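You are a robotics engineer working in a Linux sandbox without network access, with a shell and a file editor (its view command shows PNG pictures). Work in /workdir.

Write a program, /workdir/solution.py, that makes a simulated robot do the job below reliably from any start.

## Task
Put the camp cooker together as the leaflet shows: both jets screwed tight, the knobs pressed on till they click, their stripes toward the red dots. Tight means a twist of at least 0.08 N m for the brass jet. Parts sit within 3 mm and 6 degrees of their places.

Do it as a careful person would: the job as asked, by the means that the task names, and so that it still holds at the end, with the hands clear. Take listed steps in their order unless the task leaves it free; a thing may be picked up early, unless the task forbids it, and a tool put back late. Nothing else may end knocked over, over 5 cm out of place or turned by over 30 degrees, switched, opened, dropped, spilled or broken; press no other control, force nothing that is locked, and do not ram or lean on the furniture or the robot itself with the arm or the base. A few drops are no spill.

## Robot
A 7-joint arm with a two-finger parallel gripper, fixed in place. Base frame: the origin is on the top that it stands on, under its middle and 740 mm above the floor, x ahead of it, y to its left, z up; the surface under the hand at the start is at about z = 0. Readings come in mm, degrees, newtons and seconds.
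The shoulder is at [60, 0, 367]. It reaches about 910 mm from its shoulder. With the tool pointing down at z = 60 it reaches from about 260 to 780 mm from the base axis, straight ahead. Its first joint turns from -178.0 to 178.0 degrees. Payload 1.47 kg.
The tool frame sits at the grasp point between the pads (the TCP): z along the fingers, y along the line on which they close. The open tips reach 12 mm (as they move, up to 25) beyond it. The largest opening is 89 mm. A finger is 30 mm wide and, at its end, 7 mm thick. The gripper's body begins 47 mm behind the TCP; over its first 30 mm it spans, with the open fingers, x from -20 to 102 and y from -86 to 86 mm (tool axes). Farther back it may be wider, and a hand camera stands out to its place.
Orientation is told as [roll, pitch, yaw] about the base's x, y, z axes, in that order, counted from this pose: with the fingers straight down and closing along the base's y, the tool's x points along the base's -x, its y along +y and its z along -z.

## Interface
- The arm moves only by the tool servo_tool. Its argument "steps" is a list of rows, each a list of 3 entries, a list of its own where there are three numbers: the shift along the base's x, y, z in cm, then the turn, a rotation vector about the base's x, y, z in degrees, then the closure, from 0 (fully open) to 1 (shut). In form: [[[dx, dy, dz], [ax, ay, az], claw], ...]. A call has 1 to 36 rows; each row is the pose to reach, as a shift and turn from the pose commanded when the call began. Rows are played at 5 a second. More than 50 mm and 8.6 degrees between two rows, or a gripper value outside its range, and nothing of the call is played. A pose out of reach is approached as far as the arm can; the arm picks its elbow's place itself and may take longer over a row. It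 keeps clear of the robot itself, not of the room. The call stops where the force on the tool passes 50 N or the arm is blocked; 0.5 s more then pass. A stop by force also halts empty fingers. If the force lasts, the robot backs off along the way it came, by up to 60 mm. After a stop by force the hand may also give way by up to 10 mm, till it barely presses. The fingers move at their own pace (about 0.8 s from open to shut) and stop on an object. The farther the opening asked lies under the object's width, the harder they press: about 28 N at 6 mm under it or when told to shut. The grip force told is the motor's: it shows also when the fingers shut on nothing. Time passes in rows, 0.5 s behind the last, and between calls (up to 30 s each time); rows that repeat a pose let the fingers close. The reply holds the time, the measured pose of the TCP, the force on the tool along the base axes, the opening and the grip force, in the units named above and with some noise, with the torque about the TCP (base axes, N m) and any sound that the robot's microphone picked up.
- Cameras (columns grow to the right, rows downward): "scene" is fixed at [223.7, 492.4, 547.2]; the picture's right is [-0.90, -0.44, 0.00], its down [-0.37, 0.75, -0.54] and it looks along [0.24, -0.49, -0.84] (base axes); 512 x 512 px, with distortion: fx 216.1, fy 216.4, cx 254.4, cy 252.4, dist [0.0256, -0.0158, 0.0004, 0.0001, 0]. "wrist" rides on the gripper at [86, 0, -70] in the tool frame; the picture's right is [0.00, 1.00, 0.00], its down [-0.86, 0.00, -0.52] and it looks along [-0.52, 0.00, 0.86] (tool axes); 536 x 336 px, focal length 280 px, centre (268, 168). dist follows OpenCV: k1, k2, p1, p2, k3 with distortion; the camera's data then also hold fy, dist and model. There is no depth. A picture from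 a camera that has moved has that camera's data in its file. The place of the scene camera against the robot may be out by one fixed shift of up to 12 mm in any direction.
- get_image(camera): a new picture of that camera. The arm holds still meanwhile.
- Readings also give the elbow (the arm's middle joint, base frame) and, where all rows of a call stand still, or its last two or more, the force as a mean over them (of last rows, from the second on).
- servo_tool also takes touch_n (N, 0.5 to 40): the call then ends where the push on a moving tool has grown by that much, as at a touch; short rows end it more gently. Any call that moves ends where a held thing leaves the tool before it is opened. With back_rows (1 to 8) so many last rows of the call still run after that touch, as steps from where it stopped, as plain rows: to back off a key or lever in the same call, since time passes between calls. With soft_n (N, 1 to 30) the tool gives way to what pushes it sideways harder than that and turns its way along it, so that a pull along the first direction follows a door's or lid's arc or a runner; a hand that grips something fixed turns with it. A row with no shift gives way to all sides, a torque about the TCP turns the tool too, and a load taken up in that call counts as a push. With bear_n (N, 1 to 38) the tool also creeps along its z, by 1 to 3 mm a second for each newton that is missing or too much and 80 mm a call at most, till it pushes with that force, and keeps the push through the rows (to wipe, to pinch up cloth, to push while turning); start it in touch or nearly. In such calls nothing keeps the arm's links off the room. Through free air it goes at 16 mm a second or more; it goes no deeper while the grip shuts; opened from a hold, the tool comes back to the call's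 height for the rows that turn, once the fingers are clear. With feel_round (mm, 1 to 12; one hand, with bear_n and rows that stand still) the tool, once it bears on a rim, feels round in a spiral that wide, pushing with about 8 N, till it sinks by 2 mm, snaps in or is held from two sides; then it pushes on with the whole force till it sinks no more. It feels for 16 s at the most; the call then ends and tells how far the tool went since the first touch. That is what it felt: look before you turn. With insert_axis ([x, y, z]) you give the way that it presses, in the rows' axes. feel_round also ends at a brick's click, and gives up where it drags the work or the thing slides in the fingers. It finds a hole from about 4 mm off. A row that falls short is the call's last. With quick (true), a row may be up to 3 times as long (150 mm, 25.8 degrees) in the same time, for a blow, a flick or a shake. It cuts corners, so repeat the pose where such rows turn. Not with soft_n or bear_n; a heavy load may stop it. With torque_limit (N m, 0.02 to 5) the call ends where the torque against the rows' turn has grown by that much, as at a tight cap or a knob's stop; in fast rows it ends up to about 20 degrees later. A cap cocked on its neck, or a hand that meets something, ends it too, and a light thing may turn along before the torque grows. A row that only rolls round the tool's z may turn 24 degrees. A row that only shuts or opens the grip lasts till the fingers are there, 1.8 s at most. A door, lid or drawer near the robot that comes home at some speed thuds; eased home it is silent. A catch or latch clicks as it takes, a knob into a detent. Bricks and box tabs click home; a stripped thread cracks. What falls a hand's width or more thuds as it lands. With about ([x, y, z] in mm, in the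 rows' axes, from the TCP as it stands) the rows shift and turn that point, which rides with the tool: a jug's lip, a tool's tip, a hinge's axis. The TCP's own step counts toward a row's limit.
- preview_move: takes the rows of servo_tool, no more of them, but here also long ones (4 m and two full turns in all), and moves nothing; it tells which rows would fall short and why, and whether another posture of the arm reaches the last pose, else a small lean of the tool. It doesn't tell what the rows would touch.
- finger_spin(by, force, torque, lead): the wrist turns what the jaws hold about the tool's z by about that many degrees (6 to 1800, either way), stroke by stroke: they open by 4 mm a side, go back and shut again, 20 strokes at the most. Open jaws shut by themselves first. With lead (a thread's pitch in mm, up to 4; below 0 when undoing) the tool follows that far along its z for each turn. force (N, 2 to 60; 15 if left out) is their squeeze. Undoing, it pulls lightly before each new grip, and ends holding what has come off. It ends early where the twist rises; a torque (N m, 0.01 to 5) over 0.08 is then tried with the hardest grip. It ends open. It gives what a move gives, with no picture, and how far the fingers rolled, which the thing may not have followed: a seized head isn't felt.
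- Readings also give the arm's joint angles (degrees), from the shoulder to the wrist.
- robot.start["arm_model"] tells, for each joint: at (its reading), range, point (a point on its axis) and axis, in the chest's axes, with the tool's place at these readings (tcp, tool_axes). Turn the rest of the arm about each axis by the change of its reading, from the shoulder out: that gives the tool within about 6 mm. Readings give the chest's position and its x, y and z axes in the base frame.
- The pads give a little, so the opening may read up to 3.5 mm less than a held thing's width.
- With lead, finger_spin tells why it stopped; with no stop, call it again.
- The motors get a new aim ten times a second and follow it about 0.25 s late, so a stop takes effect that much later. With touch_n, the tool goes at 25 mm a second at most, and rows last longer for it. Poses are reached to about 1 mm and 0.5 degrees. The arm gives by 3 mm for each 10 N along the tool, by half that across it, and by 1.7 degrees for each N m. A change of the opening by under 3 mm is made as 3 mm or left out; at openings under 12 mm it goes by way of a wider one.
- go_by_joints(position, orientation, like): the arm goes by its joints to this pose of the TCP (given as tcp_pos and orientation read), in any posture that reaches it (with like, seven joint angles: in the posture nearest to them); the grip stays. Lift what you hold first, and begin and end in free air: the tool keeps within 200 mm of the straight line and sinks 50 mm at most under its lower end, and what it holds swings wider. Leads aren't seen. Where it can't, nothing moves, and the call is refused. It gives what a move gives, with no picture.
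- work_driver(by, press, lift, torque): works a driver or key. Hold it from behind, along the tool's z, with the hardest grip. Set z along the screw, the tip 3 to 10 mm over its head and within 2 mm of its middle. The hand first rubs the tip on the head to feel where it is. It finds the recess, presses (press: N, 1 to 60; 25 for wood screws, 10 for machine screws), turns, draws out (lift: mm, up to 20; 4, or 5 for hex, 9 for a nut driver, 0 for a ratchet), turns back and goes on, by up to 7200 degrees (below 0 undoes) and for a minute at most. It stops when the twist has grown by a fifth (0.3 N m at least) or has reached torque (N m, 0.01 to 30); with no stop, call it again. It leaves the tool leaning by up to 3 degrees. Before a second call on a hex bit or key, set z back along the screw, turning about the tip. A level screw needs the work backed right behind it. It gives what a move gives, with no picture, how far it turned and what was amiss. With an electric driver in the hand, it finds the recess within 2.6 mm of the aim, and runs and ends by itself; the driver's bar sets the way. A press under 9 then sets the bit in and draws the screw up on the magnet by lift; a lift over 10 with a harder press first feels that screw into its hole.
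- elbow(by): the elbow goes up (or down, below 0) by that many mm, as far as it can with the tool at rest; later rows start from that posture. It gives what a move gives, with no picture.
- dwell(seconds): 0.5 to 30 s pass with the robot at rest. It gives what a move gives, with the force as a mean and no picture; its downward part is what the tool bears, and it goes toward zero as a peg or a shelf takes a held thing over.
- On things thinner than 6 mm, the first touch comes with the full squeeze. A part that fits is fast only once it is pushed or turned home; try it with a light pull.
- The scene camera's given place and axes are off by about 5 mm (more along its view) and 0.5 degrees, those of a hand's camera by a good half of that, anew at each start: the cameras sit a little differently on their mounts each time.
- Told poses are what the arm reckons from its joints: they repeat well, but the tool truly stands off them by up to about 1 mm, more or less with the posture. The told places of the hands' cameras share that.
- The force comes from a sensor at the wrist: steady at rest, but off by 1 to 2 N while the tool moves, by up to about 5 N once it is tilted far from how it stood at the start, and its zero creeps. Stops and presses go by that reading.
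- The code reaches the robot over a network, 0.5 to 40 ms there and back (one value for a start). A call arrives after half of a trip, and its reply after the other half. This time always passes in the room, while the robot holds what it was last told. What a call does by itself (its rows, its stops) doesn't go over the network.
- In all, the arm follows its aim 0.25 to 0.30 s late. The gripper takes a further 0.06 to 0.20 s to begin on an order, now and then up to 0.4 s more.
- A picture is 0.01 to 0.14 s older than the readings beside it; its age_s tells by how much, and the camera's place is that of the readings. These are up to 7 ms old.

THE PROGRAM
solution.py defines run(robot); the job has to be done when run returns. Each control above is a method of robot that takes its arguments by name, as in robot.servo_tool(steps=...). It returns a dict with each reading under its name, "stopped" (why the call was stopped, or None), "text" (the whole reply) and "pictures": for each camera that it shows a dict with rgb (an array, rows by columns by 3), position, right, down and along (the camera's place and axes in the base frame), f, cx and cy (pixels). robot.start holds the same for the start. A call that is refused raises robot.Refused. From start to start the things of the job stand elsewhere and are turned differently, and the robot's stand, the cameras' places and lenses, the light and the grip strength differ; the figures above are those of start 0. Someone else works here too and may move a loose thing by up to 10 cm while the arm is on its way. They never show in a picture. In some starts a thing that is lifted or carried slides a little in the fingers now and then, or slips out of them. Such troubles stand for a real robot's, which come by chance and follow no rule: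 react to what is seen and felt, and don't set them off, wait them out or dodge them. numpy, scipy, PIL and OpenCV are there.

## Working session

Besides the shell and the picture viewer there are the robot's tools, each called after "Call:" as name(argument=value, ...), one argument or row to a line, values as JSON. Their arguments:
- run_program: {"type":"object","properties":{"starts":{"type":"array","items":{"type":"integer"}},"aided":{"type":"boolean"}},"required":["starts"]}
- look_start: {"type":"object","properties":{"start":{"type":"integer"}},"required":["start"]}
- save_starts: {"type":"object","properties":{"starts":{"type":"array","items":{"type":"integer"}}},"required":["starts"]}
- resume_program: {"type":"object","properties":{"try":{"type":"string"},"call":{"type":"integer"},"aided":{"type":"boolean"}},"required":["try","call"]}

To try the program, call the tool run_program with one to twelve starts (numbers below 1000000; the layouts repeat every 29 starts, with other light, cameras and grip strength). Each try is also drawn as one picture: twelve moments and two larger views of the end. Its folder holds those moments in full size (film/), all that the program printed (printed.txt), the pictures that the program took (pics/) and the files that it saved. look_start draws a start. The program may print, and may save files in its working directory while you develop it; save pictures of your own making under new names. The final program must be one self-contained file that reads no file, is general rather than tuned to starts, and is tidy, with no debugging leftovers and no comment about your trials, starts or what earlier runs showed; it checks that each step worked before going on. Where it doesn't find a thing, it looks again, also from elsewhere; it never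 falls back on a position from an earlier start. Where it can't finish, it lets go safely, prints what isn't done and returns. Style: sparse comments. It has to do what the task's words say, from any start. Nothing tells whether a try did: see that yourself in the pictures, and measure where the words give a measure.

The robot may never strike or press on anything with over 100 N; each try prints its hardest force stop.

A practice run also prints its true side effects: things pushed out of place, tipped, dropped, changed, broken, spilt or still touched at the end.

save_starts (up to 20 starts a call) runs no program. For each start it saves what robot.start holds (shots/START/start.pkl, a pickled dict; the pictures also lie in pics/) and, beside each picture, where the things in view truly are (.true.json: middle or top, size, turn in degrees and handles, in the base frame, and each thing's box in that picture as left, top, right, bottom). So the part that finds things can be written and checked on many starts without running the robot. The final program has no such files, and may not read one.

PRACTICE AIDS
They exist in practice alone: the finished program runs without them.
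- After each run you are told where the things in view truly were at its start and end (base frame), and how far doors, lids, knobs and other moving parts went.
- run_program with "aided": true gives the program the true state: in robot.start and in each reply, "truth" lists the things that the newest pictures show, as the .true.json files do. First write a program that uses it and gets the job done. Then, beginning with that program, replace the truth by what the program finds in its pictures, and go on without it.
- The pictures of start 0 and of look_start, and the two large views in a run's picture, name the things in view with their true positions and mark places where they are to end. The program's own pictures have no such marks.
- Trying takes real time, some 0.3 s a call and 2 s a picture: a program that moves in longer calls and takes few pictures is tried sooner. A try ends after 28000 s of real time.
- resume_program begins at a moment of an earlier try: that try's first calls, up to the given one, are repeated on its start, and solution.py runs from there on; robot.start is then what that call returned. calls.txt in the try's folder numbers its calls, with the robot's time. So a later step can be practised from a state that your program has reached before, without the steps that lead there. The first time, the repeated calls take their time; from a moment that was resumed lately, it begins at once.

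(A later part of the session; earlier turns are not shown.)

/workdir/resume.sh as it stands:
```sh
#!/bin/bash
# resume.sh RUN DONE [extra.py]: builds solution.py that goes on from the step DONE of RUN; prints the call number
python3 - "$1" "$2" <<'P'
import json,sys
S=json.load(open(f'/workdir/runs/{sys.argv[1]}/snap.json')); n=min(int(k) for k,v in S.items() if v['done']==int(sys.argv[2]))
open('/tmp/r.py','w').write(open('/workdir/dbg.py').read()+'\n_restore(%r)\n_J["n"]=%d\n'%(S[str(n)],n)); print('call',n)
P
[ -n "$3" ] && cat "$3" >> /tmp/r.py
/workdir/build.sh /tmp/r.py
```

```bash
cd /workdir; cat rs.sh dlog.sh reg.sh
```

```text
#!/bin/bash
# rs.sh RUN DONE X Y UNTIL: resume build with a fresh survey and a stray point
cat drill2.py > /tmp/e.py
cat >> /tmp/e.py <<P
_J['lines']=0; _J['until']=$5
_first0 = Job.survey
def _again(job):
    _first0(job); job.survey(); job.astray = np.array([$3, $4, 0.])
Job.survey = _again
Job.can_wait = lambda *a: False
_L.append('drill drop')
P
./resume.sh $1 $2 /tmp/e.py
#!/bin/bash
# dlog.sh RUNGLOB N: compact drill log
for d in /workdir/runs/$1*; do echo "== $(basename $d)"; sed -n '/drill drop/,$p' $d/log.txt | grep -a "TROUBLE\|SEEK\|DRAG\|EDGES\|LEANS\|FORCE" | grep -v "LEANS check\|DRAG plan" | sed 's/wind shield//; s/array//; s/ [0-9]*s\]/]/; s/  */ /g; s/\.[0-9]\([] ]\)/\1/g; s/[()]//g; s/\., / /g' | cut -c1-84 | head -$2; done
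#!/bin/bash
cd /workdir; (cat dbg.py verdict.py; echo "_J['lines']=10")>/tmp/x.py; ./build.sh /tmp/x.py
```

```bash
cd /workdir && cat src/g_stray.py && cat t_corner.py
```

```text
# ---------------------------------------------------------------- setting a fallen part right

# A regrip: the pose that takes a part, its width there, and the lean and twist at which to leave it.
Regrip = namedtuple('Regrip', 'cost pose width lean twist')
# Where a shield's foot goes for the shield to lean on a corner of the cooker, with half of its bead free.
LEANINGS = [upright(172 * x, 104 * y, 0, yaw) * Frame(np.array([0, 54, 7.5]), turn('x', 47))
            for x in (-1, 1) for y in (-1, 1) for yaw in (-90 * x, 90 - 90 * y)]


def awkwardness(pose, opening, blocks, lift=100):
    """Infinite where the arm can't take the pose or the hand has no room."""
    if strain(pose) > 20 or abs(twist(pose)) > 150 or polar(wrist_point(pose))[0] < 126 + 1.7 * abs(pose.roll):
        return np.inf
    wrist = wrist_point(pose) + grid(50, 50, [-55])
    room = min(reaching_gap(blocks, pose, hand_points(opening), lift), gap(blocks, wrist), wrist[0, 2] - 15)
    return strain(pose) + (twist(pose) / 90) ** 2 + max(0, 10 - room) ** 2 / 5 if room > 0.5 else np.inf


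def lowest(pose, points):
    return tool_at(pose).place(points)[:, 2].min()


def plan_regrip(part, blocks, tips_up=1.2):
    """Takes the part across its waist, so that a change of lean stands it up; failing that, by its ends, to move it clear."""
    (kind, frame), best = part, Regrip(np.inf, None, 0, 0, 0)
    body, hold, axis = BODIES[kind], (kind.spare_holds + kind.holds)[0], frame.R[:, 2]
    frame = raised(frame, -body.lowest(frame) * (body.lowest(frame) < 2.5))
    corners, floor = frame.place(body.corners), body.lowest(frame) + tips_up
    steepest, most_lift, falls_back = (-72, 5, 80) if kind in CAPS else (-50, 4, 100)
    for heading in frame.yaw + np.arange(0, 360, 90 if kind is SUPPORT else 5):
        across, ahead = axes(heading, 0)[:, 1], unit(heading)
        askew, tilt = np.degrees(np.arcsin(min(abs(axis @ across), 1))), np.degrees(np.arctan2(axis @ ahead, axis[2]))
        by_ends = abs(axis @ ahead) < 0.1 and askew > 45 and body.size < 60
        if askew > 15 and not by_ends:
            continue
        waist = frame.place(body.middle if by_ends or kind is JET else (hold.tips + 6.5) * UP) + hold.y * across
        width = np.ptp(corners @ across) if by_ends else hold.width
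        tips = [(x, 0, finger_reach(width)) for x in (-15, 15)]
        turned = wrap(heading - np.degrees(np.arctan2(axis[1], axis[0]))) if 20 < frame.tilt < 160 else 180 * (tilt < 0)
        for lean in range(-30, 36, 5):
            leave = lean if by_ends else np.clip(lean - tilt, steepest, 35)
            left = abs(tilt - lean + leave)
            for x in range(-10, 11, 5):
                pose = Pose(waist - axes(heading, lean) @ [x, 0, finger_reach(width) - 6.5], heading, lean)
                lift = max(floor - lowest(pose, tips), 0)
                pose = raised(pose, lift)
                held, leaving = tool_at(pose).local(corners), pose._replace(lean=leave)
                fall = max(lowest(leaving, held) - lowest(leaving, tips), 0)
                cost = (40 if by_ends else (askew / 4) ** 2 + left / 4 + 8 * (left > 30)) + lift ** 2 + fall / 2 + (x / 8) ** 2
                cost += (lean / 30) ** 2 + (leave / 40) ** 2 + 6 * (leave > 25) + 60 * (left > falls_back)
                if lift < most_lift and cost < best.cost:
                    cost += awkwardness(pose, width + 14, blocks)
                    if cost < best.cost:
                        best = Regrip(cost, pose, width, leave, np.clip(turned, -110, 110) * (left > 20 or by_ends))
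    return best if best.pose or tips_up > 4 else plan_regrip(part, blocks, 4.8)


def plan_rest(start, lean, turned, points, blocks, table):
    """A pose, at the lean and about the twist, in which the points of hand and load meet the table on a free spot."""
    best = np.inf, None
    for cost, spot in free_spots(table, blocks, start):
        for change in (0, 20, -20, 40, -40) if lean >= -30 else (0, 30, -30, 45, -45, 60, -60):
            pose = Pose(spot, polar(spot)[1] + turned * (lean >= -30) + change, lean)
            pose = raised(pose, -lowest(pose, points))
            total = cost / 2 + abs(change) / 10
            room = gap(blocks, tool_at(pose).place(points)) if total < best[0] else 0
            if room > 12:
                best = min(best, (total + (40 - room) / 3 + awkwardness(pose, 60, blocks), pose), key=lambda b: b[0])
    return best[1]


def plan_edge_grip(frame, blocks):
    """The pose that spans a flat shield from edge to edge, as (cost, pose, side); side is 1 where the bead is on its left."""
    options = []
    for side in (1, -1):
        heading = np.degrees(np.arctan2(frame.R[1, 2], frame.R[0, 2])) - 90 * side
        for along in (0, 20, -20, 40, -40):
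            p = frame.place([along, 0, 42.5])
            pose = Pose(np.array([*p[:2], (p[2] - 2) * (p[2] > 6) + finger_reach(89)]), heading, 0.0)
            options.append((awkwardness(raised(pose, 4), 97, blocks) + abs(along) / 5, pose, side))
    return min(options, key=lambda option: option[0])


def plan_lean(case, held, blocks):
    """The pose that leans a shield, held by its edges, on one of the cooker's corners."""
    options = []
    for leaning in (case * leaning for leaning in LEANINGS):
        tool = min((leaning * upright(0, 0, 0, yaw) * held.inverse() for yaw in (0, 180)), key=lambda tool: tool.R[2, 2])
        room = gap(blocks, leaning.place([(x, 0, z) for x in range(-80, 81, 10) for z in (-15, 0, 15, 30)]))
        if room > 8:
            options.append((awkwardness(pose_of(tool), 89, blocks) + abs(polar(leaning.p)[0] - 400) / 30 - room / 10, leaning, tool))
    for cost, leaning, tool in sorted(options, key=lambda option: option[0]):
        if cost < np.inf and plan_bead_grip(raised(leaning, -leaning.p[2]), blocks):
            return pose_of(tool)
    return None


def plan_stand(start, seat, blocks, table):
    """A plan that seats a shield from a free spot near the start."""
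    for _, spot in free_spots(table, blocks, start)[:40]:
        stand = upright(*spot, polar(spot)[1])
        plan = plan_seating(Part(SHIELD, stand), seat, blocks)
        if plan.hold and gap(blocks, stand.place(SHIELD.points)) > 25:
            return plan
    raise Trouble('there is no free spot on the table')


def plan_bead_grip(frame, blocks):
    """Takes a leaning shield by its bead; the hand may stay a little steeper, clear of what the shield leans on."""
    best, bead = (np.inf, None), frame._replace(p=frame.place(82 * UP))
    for steeper in (0, 10):
        shield = nudged(frame, np.array([0, 0, 0, -steeper * np.sign(frame.R[2, 1]), 0, 0]), bead)
        for x in range(-63, 64, 9):
            for grasp in (grasp_pose(Hold(x, 0, 71, 0, 6, 0), upright(0, 0), spin, lean) for spin in (0, 180) for lean in range(-30, 31, 6)):
                pose = pose_of(shield * tool_at(grasp))
                cost = abs(x) / 8 + abs(grasp.lean) / 2 + steeper / 3 + awkwardness(pose, 18, blocks)
                best = min(best, (cost, pose), key=lambda option: option[0])
    return best[1]


def plan_draw(part, blocks):
    """For a small part at the stand's plate: the pose that reaches under the plate for it, and one to draw it out to."""
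    body, best = BODIES[part.kind], (np.inf, None)
    middle = upright(*part.frame.place(body.middle)[:2])
    if body.size > 60 or gap(blocks[:1], middle.p[None]) > 30:
        return None
    for lean in (24, 30, 35, 39):
        for shift in (6, 2):
            for heading in range(0, 360, 5):
                pose = grasp_pose(Hold(0, 0, 3, 0, body.size, shift), middle, heading, lean)
                way = [shifted(pose, out * unit(heading)) for out in (0, 25, 50)]
                if gap(blocks[:1], tool_at(way[-1]).place(hand_points(body.size + 14))) > 3:
                    cost = lean / 2 - shift + sum(awkwardness(q, body.size + 14, blocks, 0) for q in way)
                    best = min(best, (cost, way[::2]), key=lambda option: option[0])
    return best[1]


def ways_out(part, blocks):
    """Level shifts that bring the part into the open or toward it, the best first; a leaning shield only slides endwise."""
    shadow, ways = part.frame.place(part.kind.points) * [1, 1, 0], []
    for angle in part.frame.yaw + np.arange(0, 360, 180 if part.kind is SHIELD and part.frame.tilt < 58 else 5):
        step = 30 * unit(angle)
        gaps = [gap(blocks, shadow + count * step) for count in range(1, 17)]
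        for count in range(2, 17, 2):
            radius = polar(shadow.mean(0) + count * step)[0]
            cost = 2 * count + abs(radius - 400) / 15 - 2 * gaps[count - 1] - 4 * min(*gaps[:count], 10)
            if count == 2 or radius < 620:
                ways.append((cost, min(count, 6) * step))
    return [way for _, way in sorted(ways, key=lambda option: option[0])]


def plan_drag(part, blocks):
    """The pose that presses on a part, and the level shift that brings the part into the open."""
    kind, frame = part
    if kind is SHIELD and frame.tilt > 35:
        spots = frame.place([(x, 0, z) for x in (0, -35, 35) for z in (20, 42, 65)])
    else:
        top = frame.place(BODIES[kind].corners)[:, 2].max()
        spots = [np.array([*frame.place((84 if kind is SHIELD else kind.height / 2) * UP)[:2], top])]
    poses = [(abs(x), Pose(spot - axes(heading, lean) @ [x, 0, finger_reach(0)], heading, lean))
             for spot in spots for heading in frame.yaw + np.arange(0, 360, 90 if kind is SHIELD else 15)
             for lean, x in ((0, 0), (0, 11), (0, -11), (12, 0), (-12, 0), (24, 0), (-24, 0), (12, 13), (-12, -13))]
    presses = [(aside + awkwardness(raised(pose, 5), 0, blocks) + pose.p[2] / 3 + abs(pose.lean) / 2, pose) for aside, pose in poses]
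    for way in ways_out(part, blocks)[:20]:
        cost, pose = min(((cost + max(awkwardness(shifted(pose, 5 * UP + t * way / 3), 0, blocks) for t in (1, 2, 3)), pose)
                          for cost, pose in presses if cost < np.inf), key=lambda option: option[0], default=(np.inf, None))
        if cost < np.inf:
            return pose, way
    raise Trouble(f'there is no room to reach the {kind.name}')
exec(open('t_drag.py').read().split('for r,k')[0])
for p in sorted(glob.glob('runs/098*/snap.json')+glob.glob('runs/112*/snap.json')+glob.glob('runs/07[015]*/snap.json')):
    SS=json.load(open(p)); print(p[9:17],end=' ')
    for done in (15,14,13):
        ds=[v for v in SS.values() if v['done']==done]
        if not ds: continue
        j=job_of(ds[0]); B=j.blocks()
        for side in (1,-1):
            f=sh((400,0,2),0,-89*side); held=tool_at(Pose(np.array([400,0,finger_reach(89)+.8]),0,0.)).inverse()*f
            q=plan_lean(j.case,held,B); print(q and (*j.case.local(q.p)[:2].round().astype(int).tolist(),round(twist(q))),end=' ')
        break
    print()
```

```bash
cd /workdir && sed -n 1,135p src/h_job.py && echo ...... && sed -n 470,703p src/h_job.py
```

```text
# ---------------------------------------------------------------- the job

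STEPS = ([(kind, upright(x, y, z, yaw)) for kinds, y, z, yaw in (
    ((JET, JET), BURNER_Y, 69, 0), ((DISH, DISH), BURNER_Y, DECK, 0), (RINGS, BURNER_Y, 57.3, 0), (CAPS, BURNER_Y, 84.7, 0),
    ((SUPPORT, SUPPORT), BURNER_Y, DECK, 0), ((KNOB, KNOB), SPINDLE_Y, 57.5, 90)) for kind, x in zip(kinds, SIDES)]
    + [(SHIELD, upright(x, y, DECK, yaw)) for x, y, yaw in SLOTS])
TIGHT = 0.08
OFFSETS = np.array([(x, y, 0) for x in np.arange(-4, 4.1, 0.4) for y in np.arange(-5.2, 5.3, 0.4)])
# A load: its kind, its frame in the tool's, its width, and the pose in which it was taken.
Load = namedtuple('Load', 'kind held width source')


class Job:
    def __init__(self, robot):
        self.robot, self.arm = robot, Arm(robot)
        self.mount, self.front, self.case, self.leaflet = np.zeros(9), facing(0), None, None
        self.loose, self.table, self.rack, self.ruled_out, self.waiting = [], [], [], [], []
        self.todo, self.done = list(STEPS), []
        self.load, self.astray = None, None
        self.lost, self.fresh, self.hemmed_in = True, False, False

    def look(self):
        view = View(self.robot.get_image(camera='wrist')['pictures']['wrist'], self.arm.tool, self.arm.width)
        view.correct(self.mount)
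        return view

    def blocks(self, without=None):
        rows = [np.array(STAND_BLOCKS + self.waiting, float)]
        rows += [blocks_at(part.kind.blocks, part.frame) for part in self.loose + self.rack if part is not without]
        if self.case:
            rows += [blocks_at(CASE_BLOCKS, self.case)] + [blocks_at(kind.blocks, self.case * seat) for kind, seat in self.done]
        if self.leaflet:
            rows.append(blocks_at(LEAFLET_BLOCKS, self.leaflet))
        return np.vstack(rows)

    def missing(self):
        """The kinds of the parts whose places aren't known."""
        kinds = [kind for kind, _ in self.todo]
        known = [part.kind for part in (*self.loose, self.load) if part] + [SHIELD] * len(self.waiting)
        return [kind for kind in kinds if kinds.count(kind) > known.count(kind)]

    def travel(self, goal):
        """A load goes slowly, low and over bare table, so that it comes to no harm if it slips. The hand rolls only over the goal."""
        arm, load, blocks = self.arm, self.load, self.blocks()
        centre, points, gait = np.zeros(3), hand_points(max(arm.width, 89 * (1 - arm.claw))), EMPTY
        if load:
            centre, points = load.held.place(BODIES[load.kind].middle), np.vstack([points, load.held.place(load.kind.points)])
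            gait = LADEN._replace(over=LADEN.over + load.kind.sag, berth=LADEN.berth + max(load.kind.half))
        elif self.astray is not None:
            blocks = np.vstack([blocks, (*self.astray[:2], 0, 0, 0, 110, ground(self.case, self.astray) + 85)])
        gait = gait._replace(floor=max([gait.floor] + [kind.height + 30 for kind in self.missing()]))
        if abs(goal.roll) > 5:
            level = Pose(goal.p, goal.heading, 0.0)
            level = raised(level, max(clear_height(level, points, blocks, gait) - goal.p[2], 0))
            arm.glide(route(arm.pose, eased(level), centre, points, blocks, gait), gait.step)
        arm.glide(route(arm.pose, eased(goal), centre, points, blocks, gait), gait.step)

    # ------------------------------------------------------------ looking round

    def look_round(self):
        """Pictures of the whole table from above: an outer arc and an inner one, which end short of the stand's post."""
        arm, views = self.arm, []
        side = 1 if polar(arm.tool.p)[1] < self.front.yaw else -1
        arm.follow(rise(arm.pose, 370))
        for radius, z, lean, span in ((470, 370, -28, 76), (390, 330, -5, -70)):
            for heading in self.front.yaw + side * np.linspace(-span, span, 5):
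                arm.hop(Pose(from_polar(radius, np.clip(heading, -160, 98), z), heading, lean))
                views.append(self.look())
        return views

    def look_from(self, pose):
        """A picture from the pose, or from as near to it as the arm can fold."""
        try:
            self.travel(raised(pose, max(clear_height(pose, hand_points(self.arm.width), self.blocks(), EMPTY) - pose.p[2], 0)))
        except Trouble:
            if not self.arm.cramped:
                raise
        view = self.look()
        self.arm.untangle()
        return view

    def look_at(self, point):
        """Close pictures of a point from several sides."""
        bearing, side, views = polar(point)[1], -100 if twist(self.arm.pose) < -30 else 100, []
        for heading, lean, height in ((side, -10, 170), (0, -20, 190), (0, 10, 130), (-side, -10, 170)):
            R = axes(bearing + heading, lean)
            camera, sight = R @ [86, 0, -70], R @ [-0.39, 0, 0.93]
            views.append(self.look_from(Pose(point + sight * (height + camera[2]) / sight[2] - camera, bearing + heading, lean)))
        return views

    def look_at_case(self, case):
        """The pictures also tell how the camera sits on its mount."""
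        views = self.look_at(case.p + DECK * UP)
        found = [(view, frame) for view in views for frame, merit in [find_case([view], [case])] if merit > 0.25]
        if len(found) < 3:
            raise Trouble('the cooker does not show clearly')
        views, frames = zip(*found)
        self.case, self.mount = calibrate(case_shape, frames, views)
        return list(views)

    def find_cooker(self):
        """Returns the cooker's frame, and pictures of the table that are centred on the side where it stands."""
        for bearing in (self.front.yaw, 70, -90, 0):
            self.front = facing(bearing)
            views = self.look_round()
            peaks = TopView(views, self.front, (0, -550), (750, 550)).peaks(SOCKETS, 2)
            guesses = [peak * upright(0, 0, 0, yaw) * upright(0, -BURNER_Y) for _, peak in peaks for yaw in (0, 180)]
            case, merit = find_case(views, guesses + [self.case] * bool(self.case))
            if merit > 0.2:
                ahead = polar(case.p)[1] + np.clip(wrap(case.yaw + 90 - polar(case.p)[1], 180), -45, 45)
                if abs(ahead - bearing) > 20:
                    self.front = facing(ahead)
                    views = self.look_round()
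                return case, views
        raise Trouble('the cooker was not found')

    def survey(self):
        """Finds the cooker, the leaflet and the parts that are still to be fitted."""
        self.arm.jaws(89)
        case, views = self.find_cooker()
        settled = self.mount.any() and close_to(case, self.case, 5, 1.5)
        self.case = self.case if settled else case
        self.leaflet = self.find_leaflet(TopView(views, self.front, (150, -500), (850, 500)))
        if not settled:
            views += self.look_at_case(case)
            for view in views:
                view.correct(self.mount)
        top = TopView(views, self.front, (-150, -800), (850, 800))
        self.loose = find_parts(top, [kind for kind, _ in self.todo], self.open_table(top), self.ruled_out)
        self.table += [part.frame.p for part in self.loose] + [self.case.p]
        if self.leaflet:
            self.table += list(self.leaflet.place([(-200, 60, 0), (200, 60, 0)]))
        self.rack += [Part(RACK, part.frame) for part in self.loose if part.kind is SHIELD]
......
            beyond, side = beyond + 0.8 * side * np.sign(aside), np.sign(aside)
            arm.line(raised(low, 15))
            if not arm.touch(low, 4):
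                arm.line(shifted(low, -side * (opening / 2 - 3 + beyond) * place.R[:, 1]), 1)
                arm.line(low, 3)
            arm.line(over)
            view = self.look()

    # ------------------------------------------------------------ setting a fallen part right

    def load_points(self):
        return np.vstack([hand_points(self.arm.width), self.load.held.place(BODIES[self.load.kind].corners)])

    def leave_on_table(self, lean, turned):
        pose = plan_rest(self.arm.tool.p, lean, turned, self.load_points(), self.blocks(), self.table)
        if pose is None:
            raise Trouble('there is no free spot on the table')
        self.travel(raised(pose, 45)._replace(lean=max(lean, -10)))
        arm, over = self.arm, self.arm.pose
        if lean < -30:
            arm.hop(over)
        arm.line(raised(pose, 20))
        arm.touch(raised(pose, -4))
        self.let_go()
        arm.line(raised(over, 30))

    def stand_up(self, part):
        arm, regrip = self.arm, plan_regrip(part, self.blocks())
        if regrip.pose is None or self.hemmed_in:
            self.hemmed_in = False
            return self.drag(part)
        arm.claw = 1 - (regrip.width + 14) / 89
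        self.travel(raised(regrip.pose, BODIES[part.kind].size / 2 + 15))
        if arm.touch(regrip.pose, 2) and arm.tool.p[2] > regrip.pose.p[2] + 2.5:
            self.hemmed_in = True
            raise Trouble(f'something is in the way of the fallen {part.kind.name}')
        self.shut(*part, regrip.width, 5)
        if arm.touch(raised(arm.pose, 12), 3, 10):
            self.let_go()
            raise Trouble(f'the fallen {part.kind.name} is caught')
        self.leave_on_table(regrip.lean, regrip.twist)

    def drag(self, part):
        """Draws a part away from what it lies against or too close to."""
        draw = plan_draw(part, self.blocks())
        if draw:
            return self.draw_out(BODIES[part.kind].size + 14, *draw)
        arm, (pose, way) = self.arm, plan_drag(part, self.blocks())
        arm.claw = 1.0
        self.travel(raised(pose, 30))
        arm.touch(raised(pose, -40), 1.5, 3)
        arm.wipe(shifted(arm.pose, way))
        arm.follow(rise(arm.pose, arm.pose.p[2] + 70))
        self.astray = part.frame.place(BODIES[part.kind].middle) + way

    def draw_out(self, opening, inner, outer):
        arm = self.arm
        arm.claw = 1 - opening / 89
        self.travel(raised(outer, 40))
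        if not arm.play(arm.through([outer, inner], 3), touch_n=4):
            arm.jaws(0)
            self.astray = outer.p
        arm.touch(raised(outer, 1), 3, 15)
        arm.jaws(opening)
        arm.follow(rise(arm.pose, arm.pose.p[2] + 70))

    def move_clear(self, part):
        self.loose, self.astray = [other for other in self.loose if other is not part], part.frame.p
        self.arm.jaws(89)
        merit, frame, _ = self.seek(part.kind, part.frame.p)
        if merit < 0.8:
            self.ruled_out.append(part)
            raise Lost(f'the {part.kind.name} is not where it was')
        (self.drag if part.kind is SHIELD else self.stand_up)(Part(part.kind, frame))

    def take_by_edges(self, frame, pose, side):
        """The fingers open only just wide enough, so one first sweeps the bead along while the other rides over the plate."""
        arm, to_bead = self.arm, side * unit(pose.heading + 90)
        low = shifted(pose, 2.8 * UP + 4 * to_bead)._replace(roll=-2.0 * side)
        self.travel(raised(low, 15))
        arm.touch(low, 1.5, 3)
        arm.line(shifted(low, -7 * to_bead), 2)
        arm.line(shifted(pose, 4 * UP - 0.5 * to_bead), 2)
        arm.touch(raised(arm.pose, -8), 1, 3)
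        arm.line(raised(arm.pose, 0.8))
        self.shut(SHIELD, frame, 85)
        arm.line(raised(arm.pose, 12), 3)

    def lean_on_cooker(self, pose):
        arm, back = self.arm, -tool_at(pose).R[:, 2]
        self.travel(raised(pose, 30))
        arm.touch(pose, 1.5, 2)
        self.load, self.astray = None, arm.tool.place(self.load.held.place(BODIES[SHIELD].middle))
        arm.jaws(89)
        arm.line(shifted(arm.pose, 30 * back), 3)
        arm.line(Pose(arm.pose.p + 110 * UP, pose.heading, 0.0))

    def regrip(self, seat):
        """Stands the held shield on the table, where the fingers keep it from falling, and seats it with a new, deep grip."""
        arm, held = self.arm, self.load.held
        plan = plan_stand(arm.tool.p, self.case * seat, self.blocks(), self.table)
        standing = pose_of(plan.part.frame * upright(0, 0, 0, plan.take + 180 * (held.R[0, 0] < 0)) * held.inverse())
        self.travel(raised(standing, SHIELD.sag + 10))
        arm.touch(raised(standing, -15), 1.5, 4)
        self.load, self.astray = None, plan.part.frame.p
        arm.jaws(15)
        arm.touch(raised(grasp_pose(plan.hold, plan.part.frame, plan.take, plan.lean), 25), 3, 3)
        self.grip(plan)
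        self.seat(plan, seat)

    def take_by_bead(self, frame, pose):
        arm = self.arm
        arm.claw, self.hemmed_in = 1 - 18 / 89, True
        self.travel(shifted(pose, -35 * tool_at(pose).R[:, 2]))
        arm.touch(pose, 1.5, 3)
        self.shut(SHIELD, frame, 6)
        if arm.touch(shifted(pose, 15 * (UP + frame.R[:, 2])), 3, 10):
            self.let_go()
            raise Trouble('the fallen wind shield is caught')
        self.hemmed_in = False

    def can_wait(self, frame, seat):
        """A shield that has fallen by the rack is left there while others can still be taken from it."""
        self.waiting = [block for block in self.waiting if np.linalg.norm(self.astray[:2] - block[:2]) > 20]
        block = (*self.astray[:2], frame.yaw, 70, 42 * np.sin(np.radians(frame.tilt)), 3, frame.place(SHIELD.points)[:, 2].max())
        if any(np.linalg.norm(part.frame.p - self.astray) < 200 and
               plan_seating(part, self.case * seat, np.vstack([self.blocks(part), block])).hold for part in self.loose):
            self.waiting, self.astray = self.waiting + [block], None
        return self.astray is None

    def rescue_shield(self, frame):
        """Does the next thing that a fallen shield needs to get clear, lean against the cooker, and be taken by its bead."""
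        frame = raised(frame, -frame.p[2] * (frame.p[2] < 4 and frame.tilt < 58))
        pose = frame.tilt < 58 and not self.hemmed_in and plan_bead_grip(frame, self.blocks())
        if pose:
            return self.take_by_bead(frame, pose)
        self.hemmed_in = False
        cost, pose, side = plan_edge_grip(frame, self.blocks())
        if abs(frame.tilt - 89) > 6 or cost == np.inf:
            return self.drag(Part(SHIELD, frame))
        self.take_by_edges(frame, pose, side)
        leaning = plan_lean(self.case, self.load.held, self.blocks())
        if leaning is None:
            return self.leave_on_table(0.0, 100 * np.sign(twist(pose) or 1))
        self.lean_on_cooker(leaning)

    def rescue(self, kind, seat):
        frame, place = self.search(kind), self.case * seat
        off = place.inverse() * frame
        if self.astray is None:
            return
        aside = np.linalg.norm(off.place(BODIES[kind].middle)[:2])
        in_place = aside < (7.5 if kind is SHIELD else 3.5) and off.tilt < 8 and abs(wrap(off.yaw, kind.symmetry or 1)) < 6
        if in_place and kind is JET and off.p[2] < 5.5:
            self.arm.claw = 1 - 25 / 89
            self.travel(Pose(place.p + 50 * UP, polar(place.p)[1], 0.0))
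            self.screw(place)
        elif in_place and kind not in (JET, KNOB) and off.p[2] < 3:
            self.note_done()
        elif kind is not SHIELD:
            self.stand_up(Part(kind, frame))
        elif not self.can_wait(frame, seat):
            self.rescue_shield(frame)

    # ------------------------------------------------------------ the order of work

    def advance(self):
        """Does the next thing that the next part needs."""
        kind, seat = self.todo[0]
        if self.load:
            return self.regrip(seat)
        if self.lost:
            return self.survey()
        place = self.case * seat
        if self.waiting and self.astray is None and not (self.loose and self.choose(kind, place).hold):
            self.astray = np.array([*self.waiting.pop()[:2], 0])
        if self.astray is not None or all(part.kind is not kind for part in self.loose):
            return self.rescue(kind, seat)
        plan = self.approach(kind, place)
        if plan.hold is None:
            return self.move_clear(plan.part)
        self.take(plan)
        if plan.seat is place:
            return self.seat(plan, seat)
        frame = self.set_down(self.pose_at(plan.seat, plan.seat.yaw + plan.leave + plan.hold.heading, plan.lean))
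        self.loose, self.astray = self.loose + [Part(kind, upright(*frame.p[:2], 0, frame.yaw))], None

    def recover(self):
        """After a trouble: frees the hand, unless a shield still hangs in it."""
        self.arm.untangle()
        if not (self.holding() and self.load.kind is SHIELD and self.arm.width < 10):
            self.free_hand()

    def free_hand(self):
        """Puts down what is held, or notes where it fell, and rises."""
        arm = self.arm
        arm.untangle()
        if self.holding() and self.load.kind is SHIELD and np.linalg.norm(arm.tool.p - self.load.source.p) > 30:
            self.leave_on_table(0.0, 0.0)
        elif self.holding():
            arm.play(rise(arm.pose, arm.pose.p[2] + 10))
            self.set_down(self.load.source)
        elif self.load:
            self.astray, self.load = arm.tool.place(self.load.held.p), None
        elif arm.claw == 1:
            arm.jaws(arm.width + 12)
        arm.play(rise(arm.pose, arm.pose.p[2] + 50 * (arm.pose.p[2] < 200)))


def run(robot):
    job, trouble, attempts = Job(robot), None, 0
    while job.todo and attempts < 18:
        left = len(job.todo)
        try:
            if trouble:
                print('Trying again:', trouble)
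                job.recover()
            trouble = None
            job.advance()
        except (Trouble, robot.Refused) as error:
            trouble = error
            job.lost |= isinstance(error, Lost) or 'force' in str(error)
        attempts = 0 if len(job.todo) < left else attempts + 1
        job.lost |= attempts in (7, 13)
    try:
        job.free_hand()
        for seat in [seat for kind, seat in job.done if kind is SHIELD]:
            job.steady(seat)
    except (Trouble, robot.Refused):
        job.arm.jaws(job.arm.width + 15)
    with suppress(robot.Refused):
        job.arm.play(rise(job.arm.pose, 300))
    if job.todo:
        print('Not done:', ', '.join(kind.name for kind, _ in job.todo), f'({trouble})' if trouble else '')
```

```bash
cd /workdir && cat src/a_arm.py
```

```text
"""Assemble the camp cooker with the hand's camera and the wrist's force sensor.

Lengths are in mm and angles in degrees. A tool pose is a point, a heading (the side
that the hand's camera stands out to), a lean about the closing line, toward the camera,
and a roll to the side.
"""
from collections import namedtuple
from contextlib import suppress

import cv2
import numpy as np
from scipy.ndimage import gaussian_filter1d
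from scipy.optimize import least_squares
from scipy.sparse import diags
from scipy.sparse.csgraph import dijkstra
from scipy.spatial.transform import Rotation

UP = np.array([0.0, 0.0, 1.0])
SHOULDER = np.array([60.0, 0.0, 367.0])
POST = np.array([-110.0, 160.0, 0.0])
Pose = namedtuple('Pose', 'p heading lean roll', defaults=[0.0])


class Trouble(Exception):
    """A step did not work."""


class Lost(Trouble):
    """Things are not where they were seen."""


class Frame(namedtuple('Frame', 'p R')):
    """A place and its axes."""

    def place(self, points):
        return np.asarray(points, float) @ self.R.T + self.p

    def local(self, points):
        return (np.asarray(points, float) - self.p) @ self.R

    def __mul__(self, other):
        return Frame(self.place(other.p), self.R @ other.R)

    def inverse(self):
        return Frame(-self.p @ self.R, self.R.T)

    @property
    def yaw(self):
        return np.degrees(np.arctan2(self.R[1, 0], self.R[0, 0]))

    @property
    def tilt(self):
        return np.degrees(np.arccos(min(self.R[2, 2], 1.0)))


def upright(x, y, z=0.0, yaw=0.0):
    return Frame(np.array([x, y, z], float), turn('z', yaw))


def close_to(a, b, shift, swing):
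    change = a.inverse() * b
    return np.linalg.norm(change.p) < shift and abs(change.yaw) < swing


def wrap(angle, period=360.0):
    return (angle + period / 2) % period - period / 2


def turn(axis, angle):
    return Rotation.from_euler(axis, angle, degrees=True).as_matrix()


def unit(angle):
    return np.array([np.cos(np.radians(angle)), np.sin(np.radians(angle)), 0.0])


def axes(heading, lean, roll=0.0):
    return turn('ZYX', [heading, lean, roll]) @ np.diag([1.0, -1.0, -1.0])


def polar(p):
    x, y = p[0] - SHOULDER[0], p[1]
    return np.hypot(x, y), np.degrees(np.arctan2(y, x))


def from_polar(radius, bearing, z):
    return SHOULDER * [1, 1, 0] + radius * unit(bearing) + z * UP


def twist(pose):
    """The roll of the last joint that a pose needs, roughly."""
    return wrap(pose.heading - polar(pose.p)[1])


def facing(bearing):
    """The base's frame, turned about the first joint."""
    return upright(SHOULDER[0], 0, 0, bearing) * upright(-SHOULDER[0], 0)


def dodge(pose):
    """How far the elbow has to swing aside for the arm to reach round the stand's post."""
    return max(polar(pose.p)[1] - 88, 0.0)


def raised(pose, dz):
    return shifted(pose, dz * UP)


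def shifted(pose, way):
    return pose._replace(p=pose.p + way)


def wrist_point(pose):
    """Where the sixth joint stands when the elbow is upright."""
    z = tool_at(pose).R[:, 2]
    top = pose.p - 247 * z
    out = unit(polar(top)[1])
    out = out - z * (out @ z)
    return top - 76 * out / np.linalg.norm(out)


def strain(pose):
    """By how much a pose is too near or too far, bends the wrist back, or brings the arm too close to the stand's post."""
    wrist, z = wrist_point(pose), tool_at(pose).R[:, 2]
    (radius, bearing), span = polar(wrist), np.linalg.norm(wrist - SHOULDER)
    rise = np.arctan2(wrist[2] - SHOULDER[2], radius) + np.arccos(np.clip((span ** 2 - 34700) / (595 * span), -1, 1))
    elbow = from_polar(298 * np.cos(rise), bearing, SHOULDER[2] + 298 * np.sin(rise))
    tool_pitch, forearm_pitch = (np.degrees(np.arctan2(way @ unit(bearing), -way[2])) for way in (z, wrist - elbow))
    to_post = min(np.linalg.norm((p - POST)[:2]) for p in (facing(-dodge(pose)).place(elbow), wrist))
    return max(0.0, 146 - radius, span - 625, (125 - to_post) / 2, 5 * (tool_pitch - forearm_pitch - 66))


def eased(pose):
    """The pose, shifted outward or inward till the arm takes it without strain."""
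    step = unit(polar(pose.p)[1]) * (3 if polar(wrist_point(pose))[0] < 380 else -3)
    for _ in range(100):
        if strain(pose) == 0:
            break
        pose = shifted(pose, step)
    return pose


def tool_at(pose):
    return Frame(pose.p, axes(*pose[1:]))


def pose_of(tool):
    return Pose(tool.p.copy(), *Rotation.from_matrix(tool.R @ np.diag([1, -1, -1])).as_euler('ZYX', degrees=True))


def straight(a, b, step):
    swing = wrap(np.subtract(b[1:], a[1:]))
    n = int(max(np.linalg.norm(b.p - a.p) / step, np.abs(swing).sum() / 8)) + 1
    return [Pose(a.p + (b.p - a.p) * t, *(a[1:] + swing * t)) for t in np.arange(1, n + 1) / n]


class Arm:
    """Plays absolute poses, keeping track of the pose that is commanded."""

    def __init__(self, robot):
        self.robot = robot
        self.claw, self.heard, self.cramped = 0.0, '', False
        self.read(robot.start)
        self.aim = self.tool

    def read(self, reply):
        self.tool = Frame(np.array(reply['tcp_pos'], float), turn('xyz', reply['orientation']) @ np.diag([-1.0, 1.0, -1.0]))
        self.width, self.joints = reply['width'], np.array(reply['joint angles'], float)
        self.force, self.torque = np.array(reply['wrist_force'], float), reply['wrist_torque'][2]
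        self.heard += str(reply.get('heard', ''))
        return reply

    @property
    def pose(self):
        return pose_of(self.aim)

    def through(self, poses, step):
        return [row for a, b in zip([self.pose] + poses, poses) for row in straight(a, b, step)]

    def play(self, poses, **options):
        """Returns why the arm stopped, or None."""
        tools = [tool_at(pose) for pose in self.through(poses, 48)]
        for first in range(0, len(tools), 36):
            rows = [[((tool.p - self.aim.p) / 10).tolist(), Rotation.from_matrix(tool.R @ self.aim.R.T).as_rotvec(degrees=True).tolist(),
                     self.claw] for tool in tools[first:first + 36]]
            reply = self.read(self.robot.servo_tool(steps=rows, **options))
            self.aim = tools[first + len(rows) - 1]
            if reply['stopped'] or 'out of reach' in reply['text']:
                self.aim, self.cramped = self.tool, not reply['stopped']
                return reply['stopped'] or 'out of reach'
        return None

    def follow(self, poses):
        stopped = self.play(poses)
        if stopped:
            raise Trouble(stopped)

    def line(self, goal, step=20.0):
        self.follow(straight(self.pose, goal, step) + [goal])

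    def touch(self, goal, step=2.0, force=4.0):
        """Moves toward the goal, and tells whether something was in the way."""
        return self.play(straight(self.pose, goal, step), touch_n=force) is not None

    def wipe(self, goal):
        """Moves to the goal while bearing down lightly."""
        self.play([self.pose] * 4 + straight(self.pose, goal, 3), bear_n=6, insert_axis=[0, 0, -1])
        self.aim = self.tool

    def feel(self):
        """Bears down lightly and feels round for a hole; tells whether it found one."""
        rows = [[[0, 0, 0], [0, 0, 0], self.claw]] * 2
        reply = self.read(self.robot.servo_tool(steps=rows, bear_n=9, feel_round=4, insert_axis=[0, 0, -1]))
        self.aim = self.tool
        return 'sank' in (reply['stopped'] or '')

    def hop(self, pose, like=None):
        """Goes by the joints, so that the elbow ends as upright as the post allows."""
        orientation = Rotation.from_matrix(tool_at(pose).R @ np.diag([-1, 1, -1])).as_euler('xyz', degrees=True)
        aside = dodge(pose)
        like = like or [polar(pose.p)[1] - aside, -20, aside, 140, -aside, 50, aside - twist(pose)]
        reply = self.read(self.robot.go_by_joints(position=pose.p.tolist(), orientation=orientation.tolist(), like=like))
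        self.aim = self.tool if reply['stopped'] else tool_at(pose)
        if reply['stopped']:
            raise Trouble(reply['stopped'])
        self.follow([pose])

    def set_elbow(self, aside):
        """Not with the hand rolled aside: a move by the joints could swing it wide."""
        first, second, third, *rest = self.joints.tolist()
        if abs(third - aside) > 14 and abs(self.pose.roll) < 5:
            with suppress(self.robot.Refused):
                self.hop(self.pose, [first + third - aside, second, aside, *rest])

    def glide(self, way, step):
        """Follows a way round the robot; the elbow sags sideways in swings and turns, and is set right again."""
        rows = self.through(way, step)
        while rows:
            start = self.pose
            swung = [abs(polar(row.p)[1] - polar(start.p)[1]) > 35 or abs(dodge(row) - dodge(start)) > 15
                     or abs(twist(row) - twist(start)) > polar(row.p)[0] / 4 for row in rows]
            count = swung.index(True) + 1 if any(swung) else len(rows)
            self.follow(rows[:count])
            self.set_elbow(max(dodge(row) for row in rows[count - 1:]))
            rows = rows[count:]

    def untangle(self):
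        """Brings the arm back to its usual posture if it has left it; drawing the hand outward frees the elbow from the post."""
        askew = abs(self.joints[2] - dodge(self.pose)) > 35 or abs(self.joints[4]) > 85 or self.pose.lean < -35
        for _ in range(5 * bool(self.cramped or askew)):
            blocked = self.play(rise(self.pose, 200))
            (radius, bearing), self.cramped = polar(self.tool.p), False
            if not blocked:
                with suppress(self.robot.Refused):
                    return self.hop(eased(Pose(from_polar(max(radius, 340), bearing, 240), bearing, 0.0)))
            self.touch(shifted(self.pose, 35 * np.sign(450 - radius) * unit(bearing) + 10 * UP), 8)

    def jaws(self, opening):
        self.claw = float(np.clip(1 - opening / 89.0, 0, 1))
        self.play([self.pose])
```

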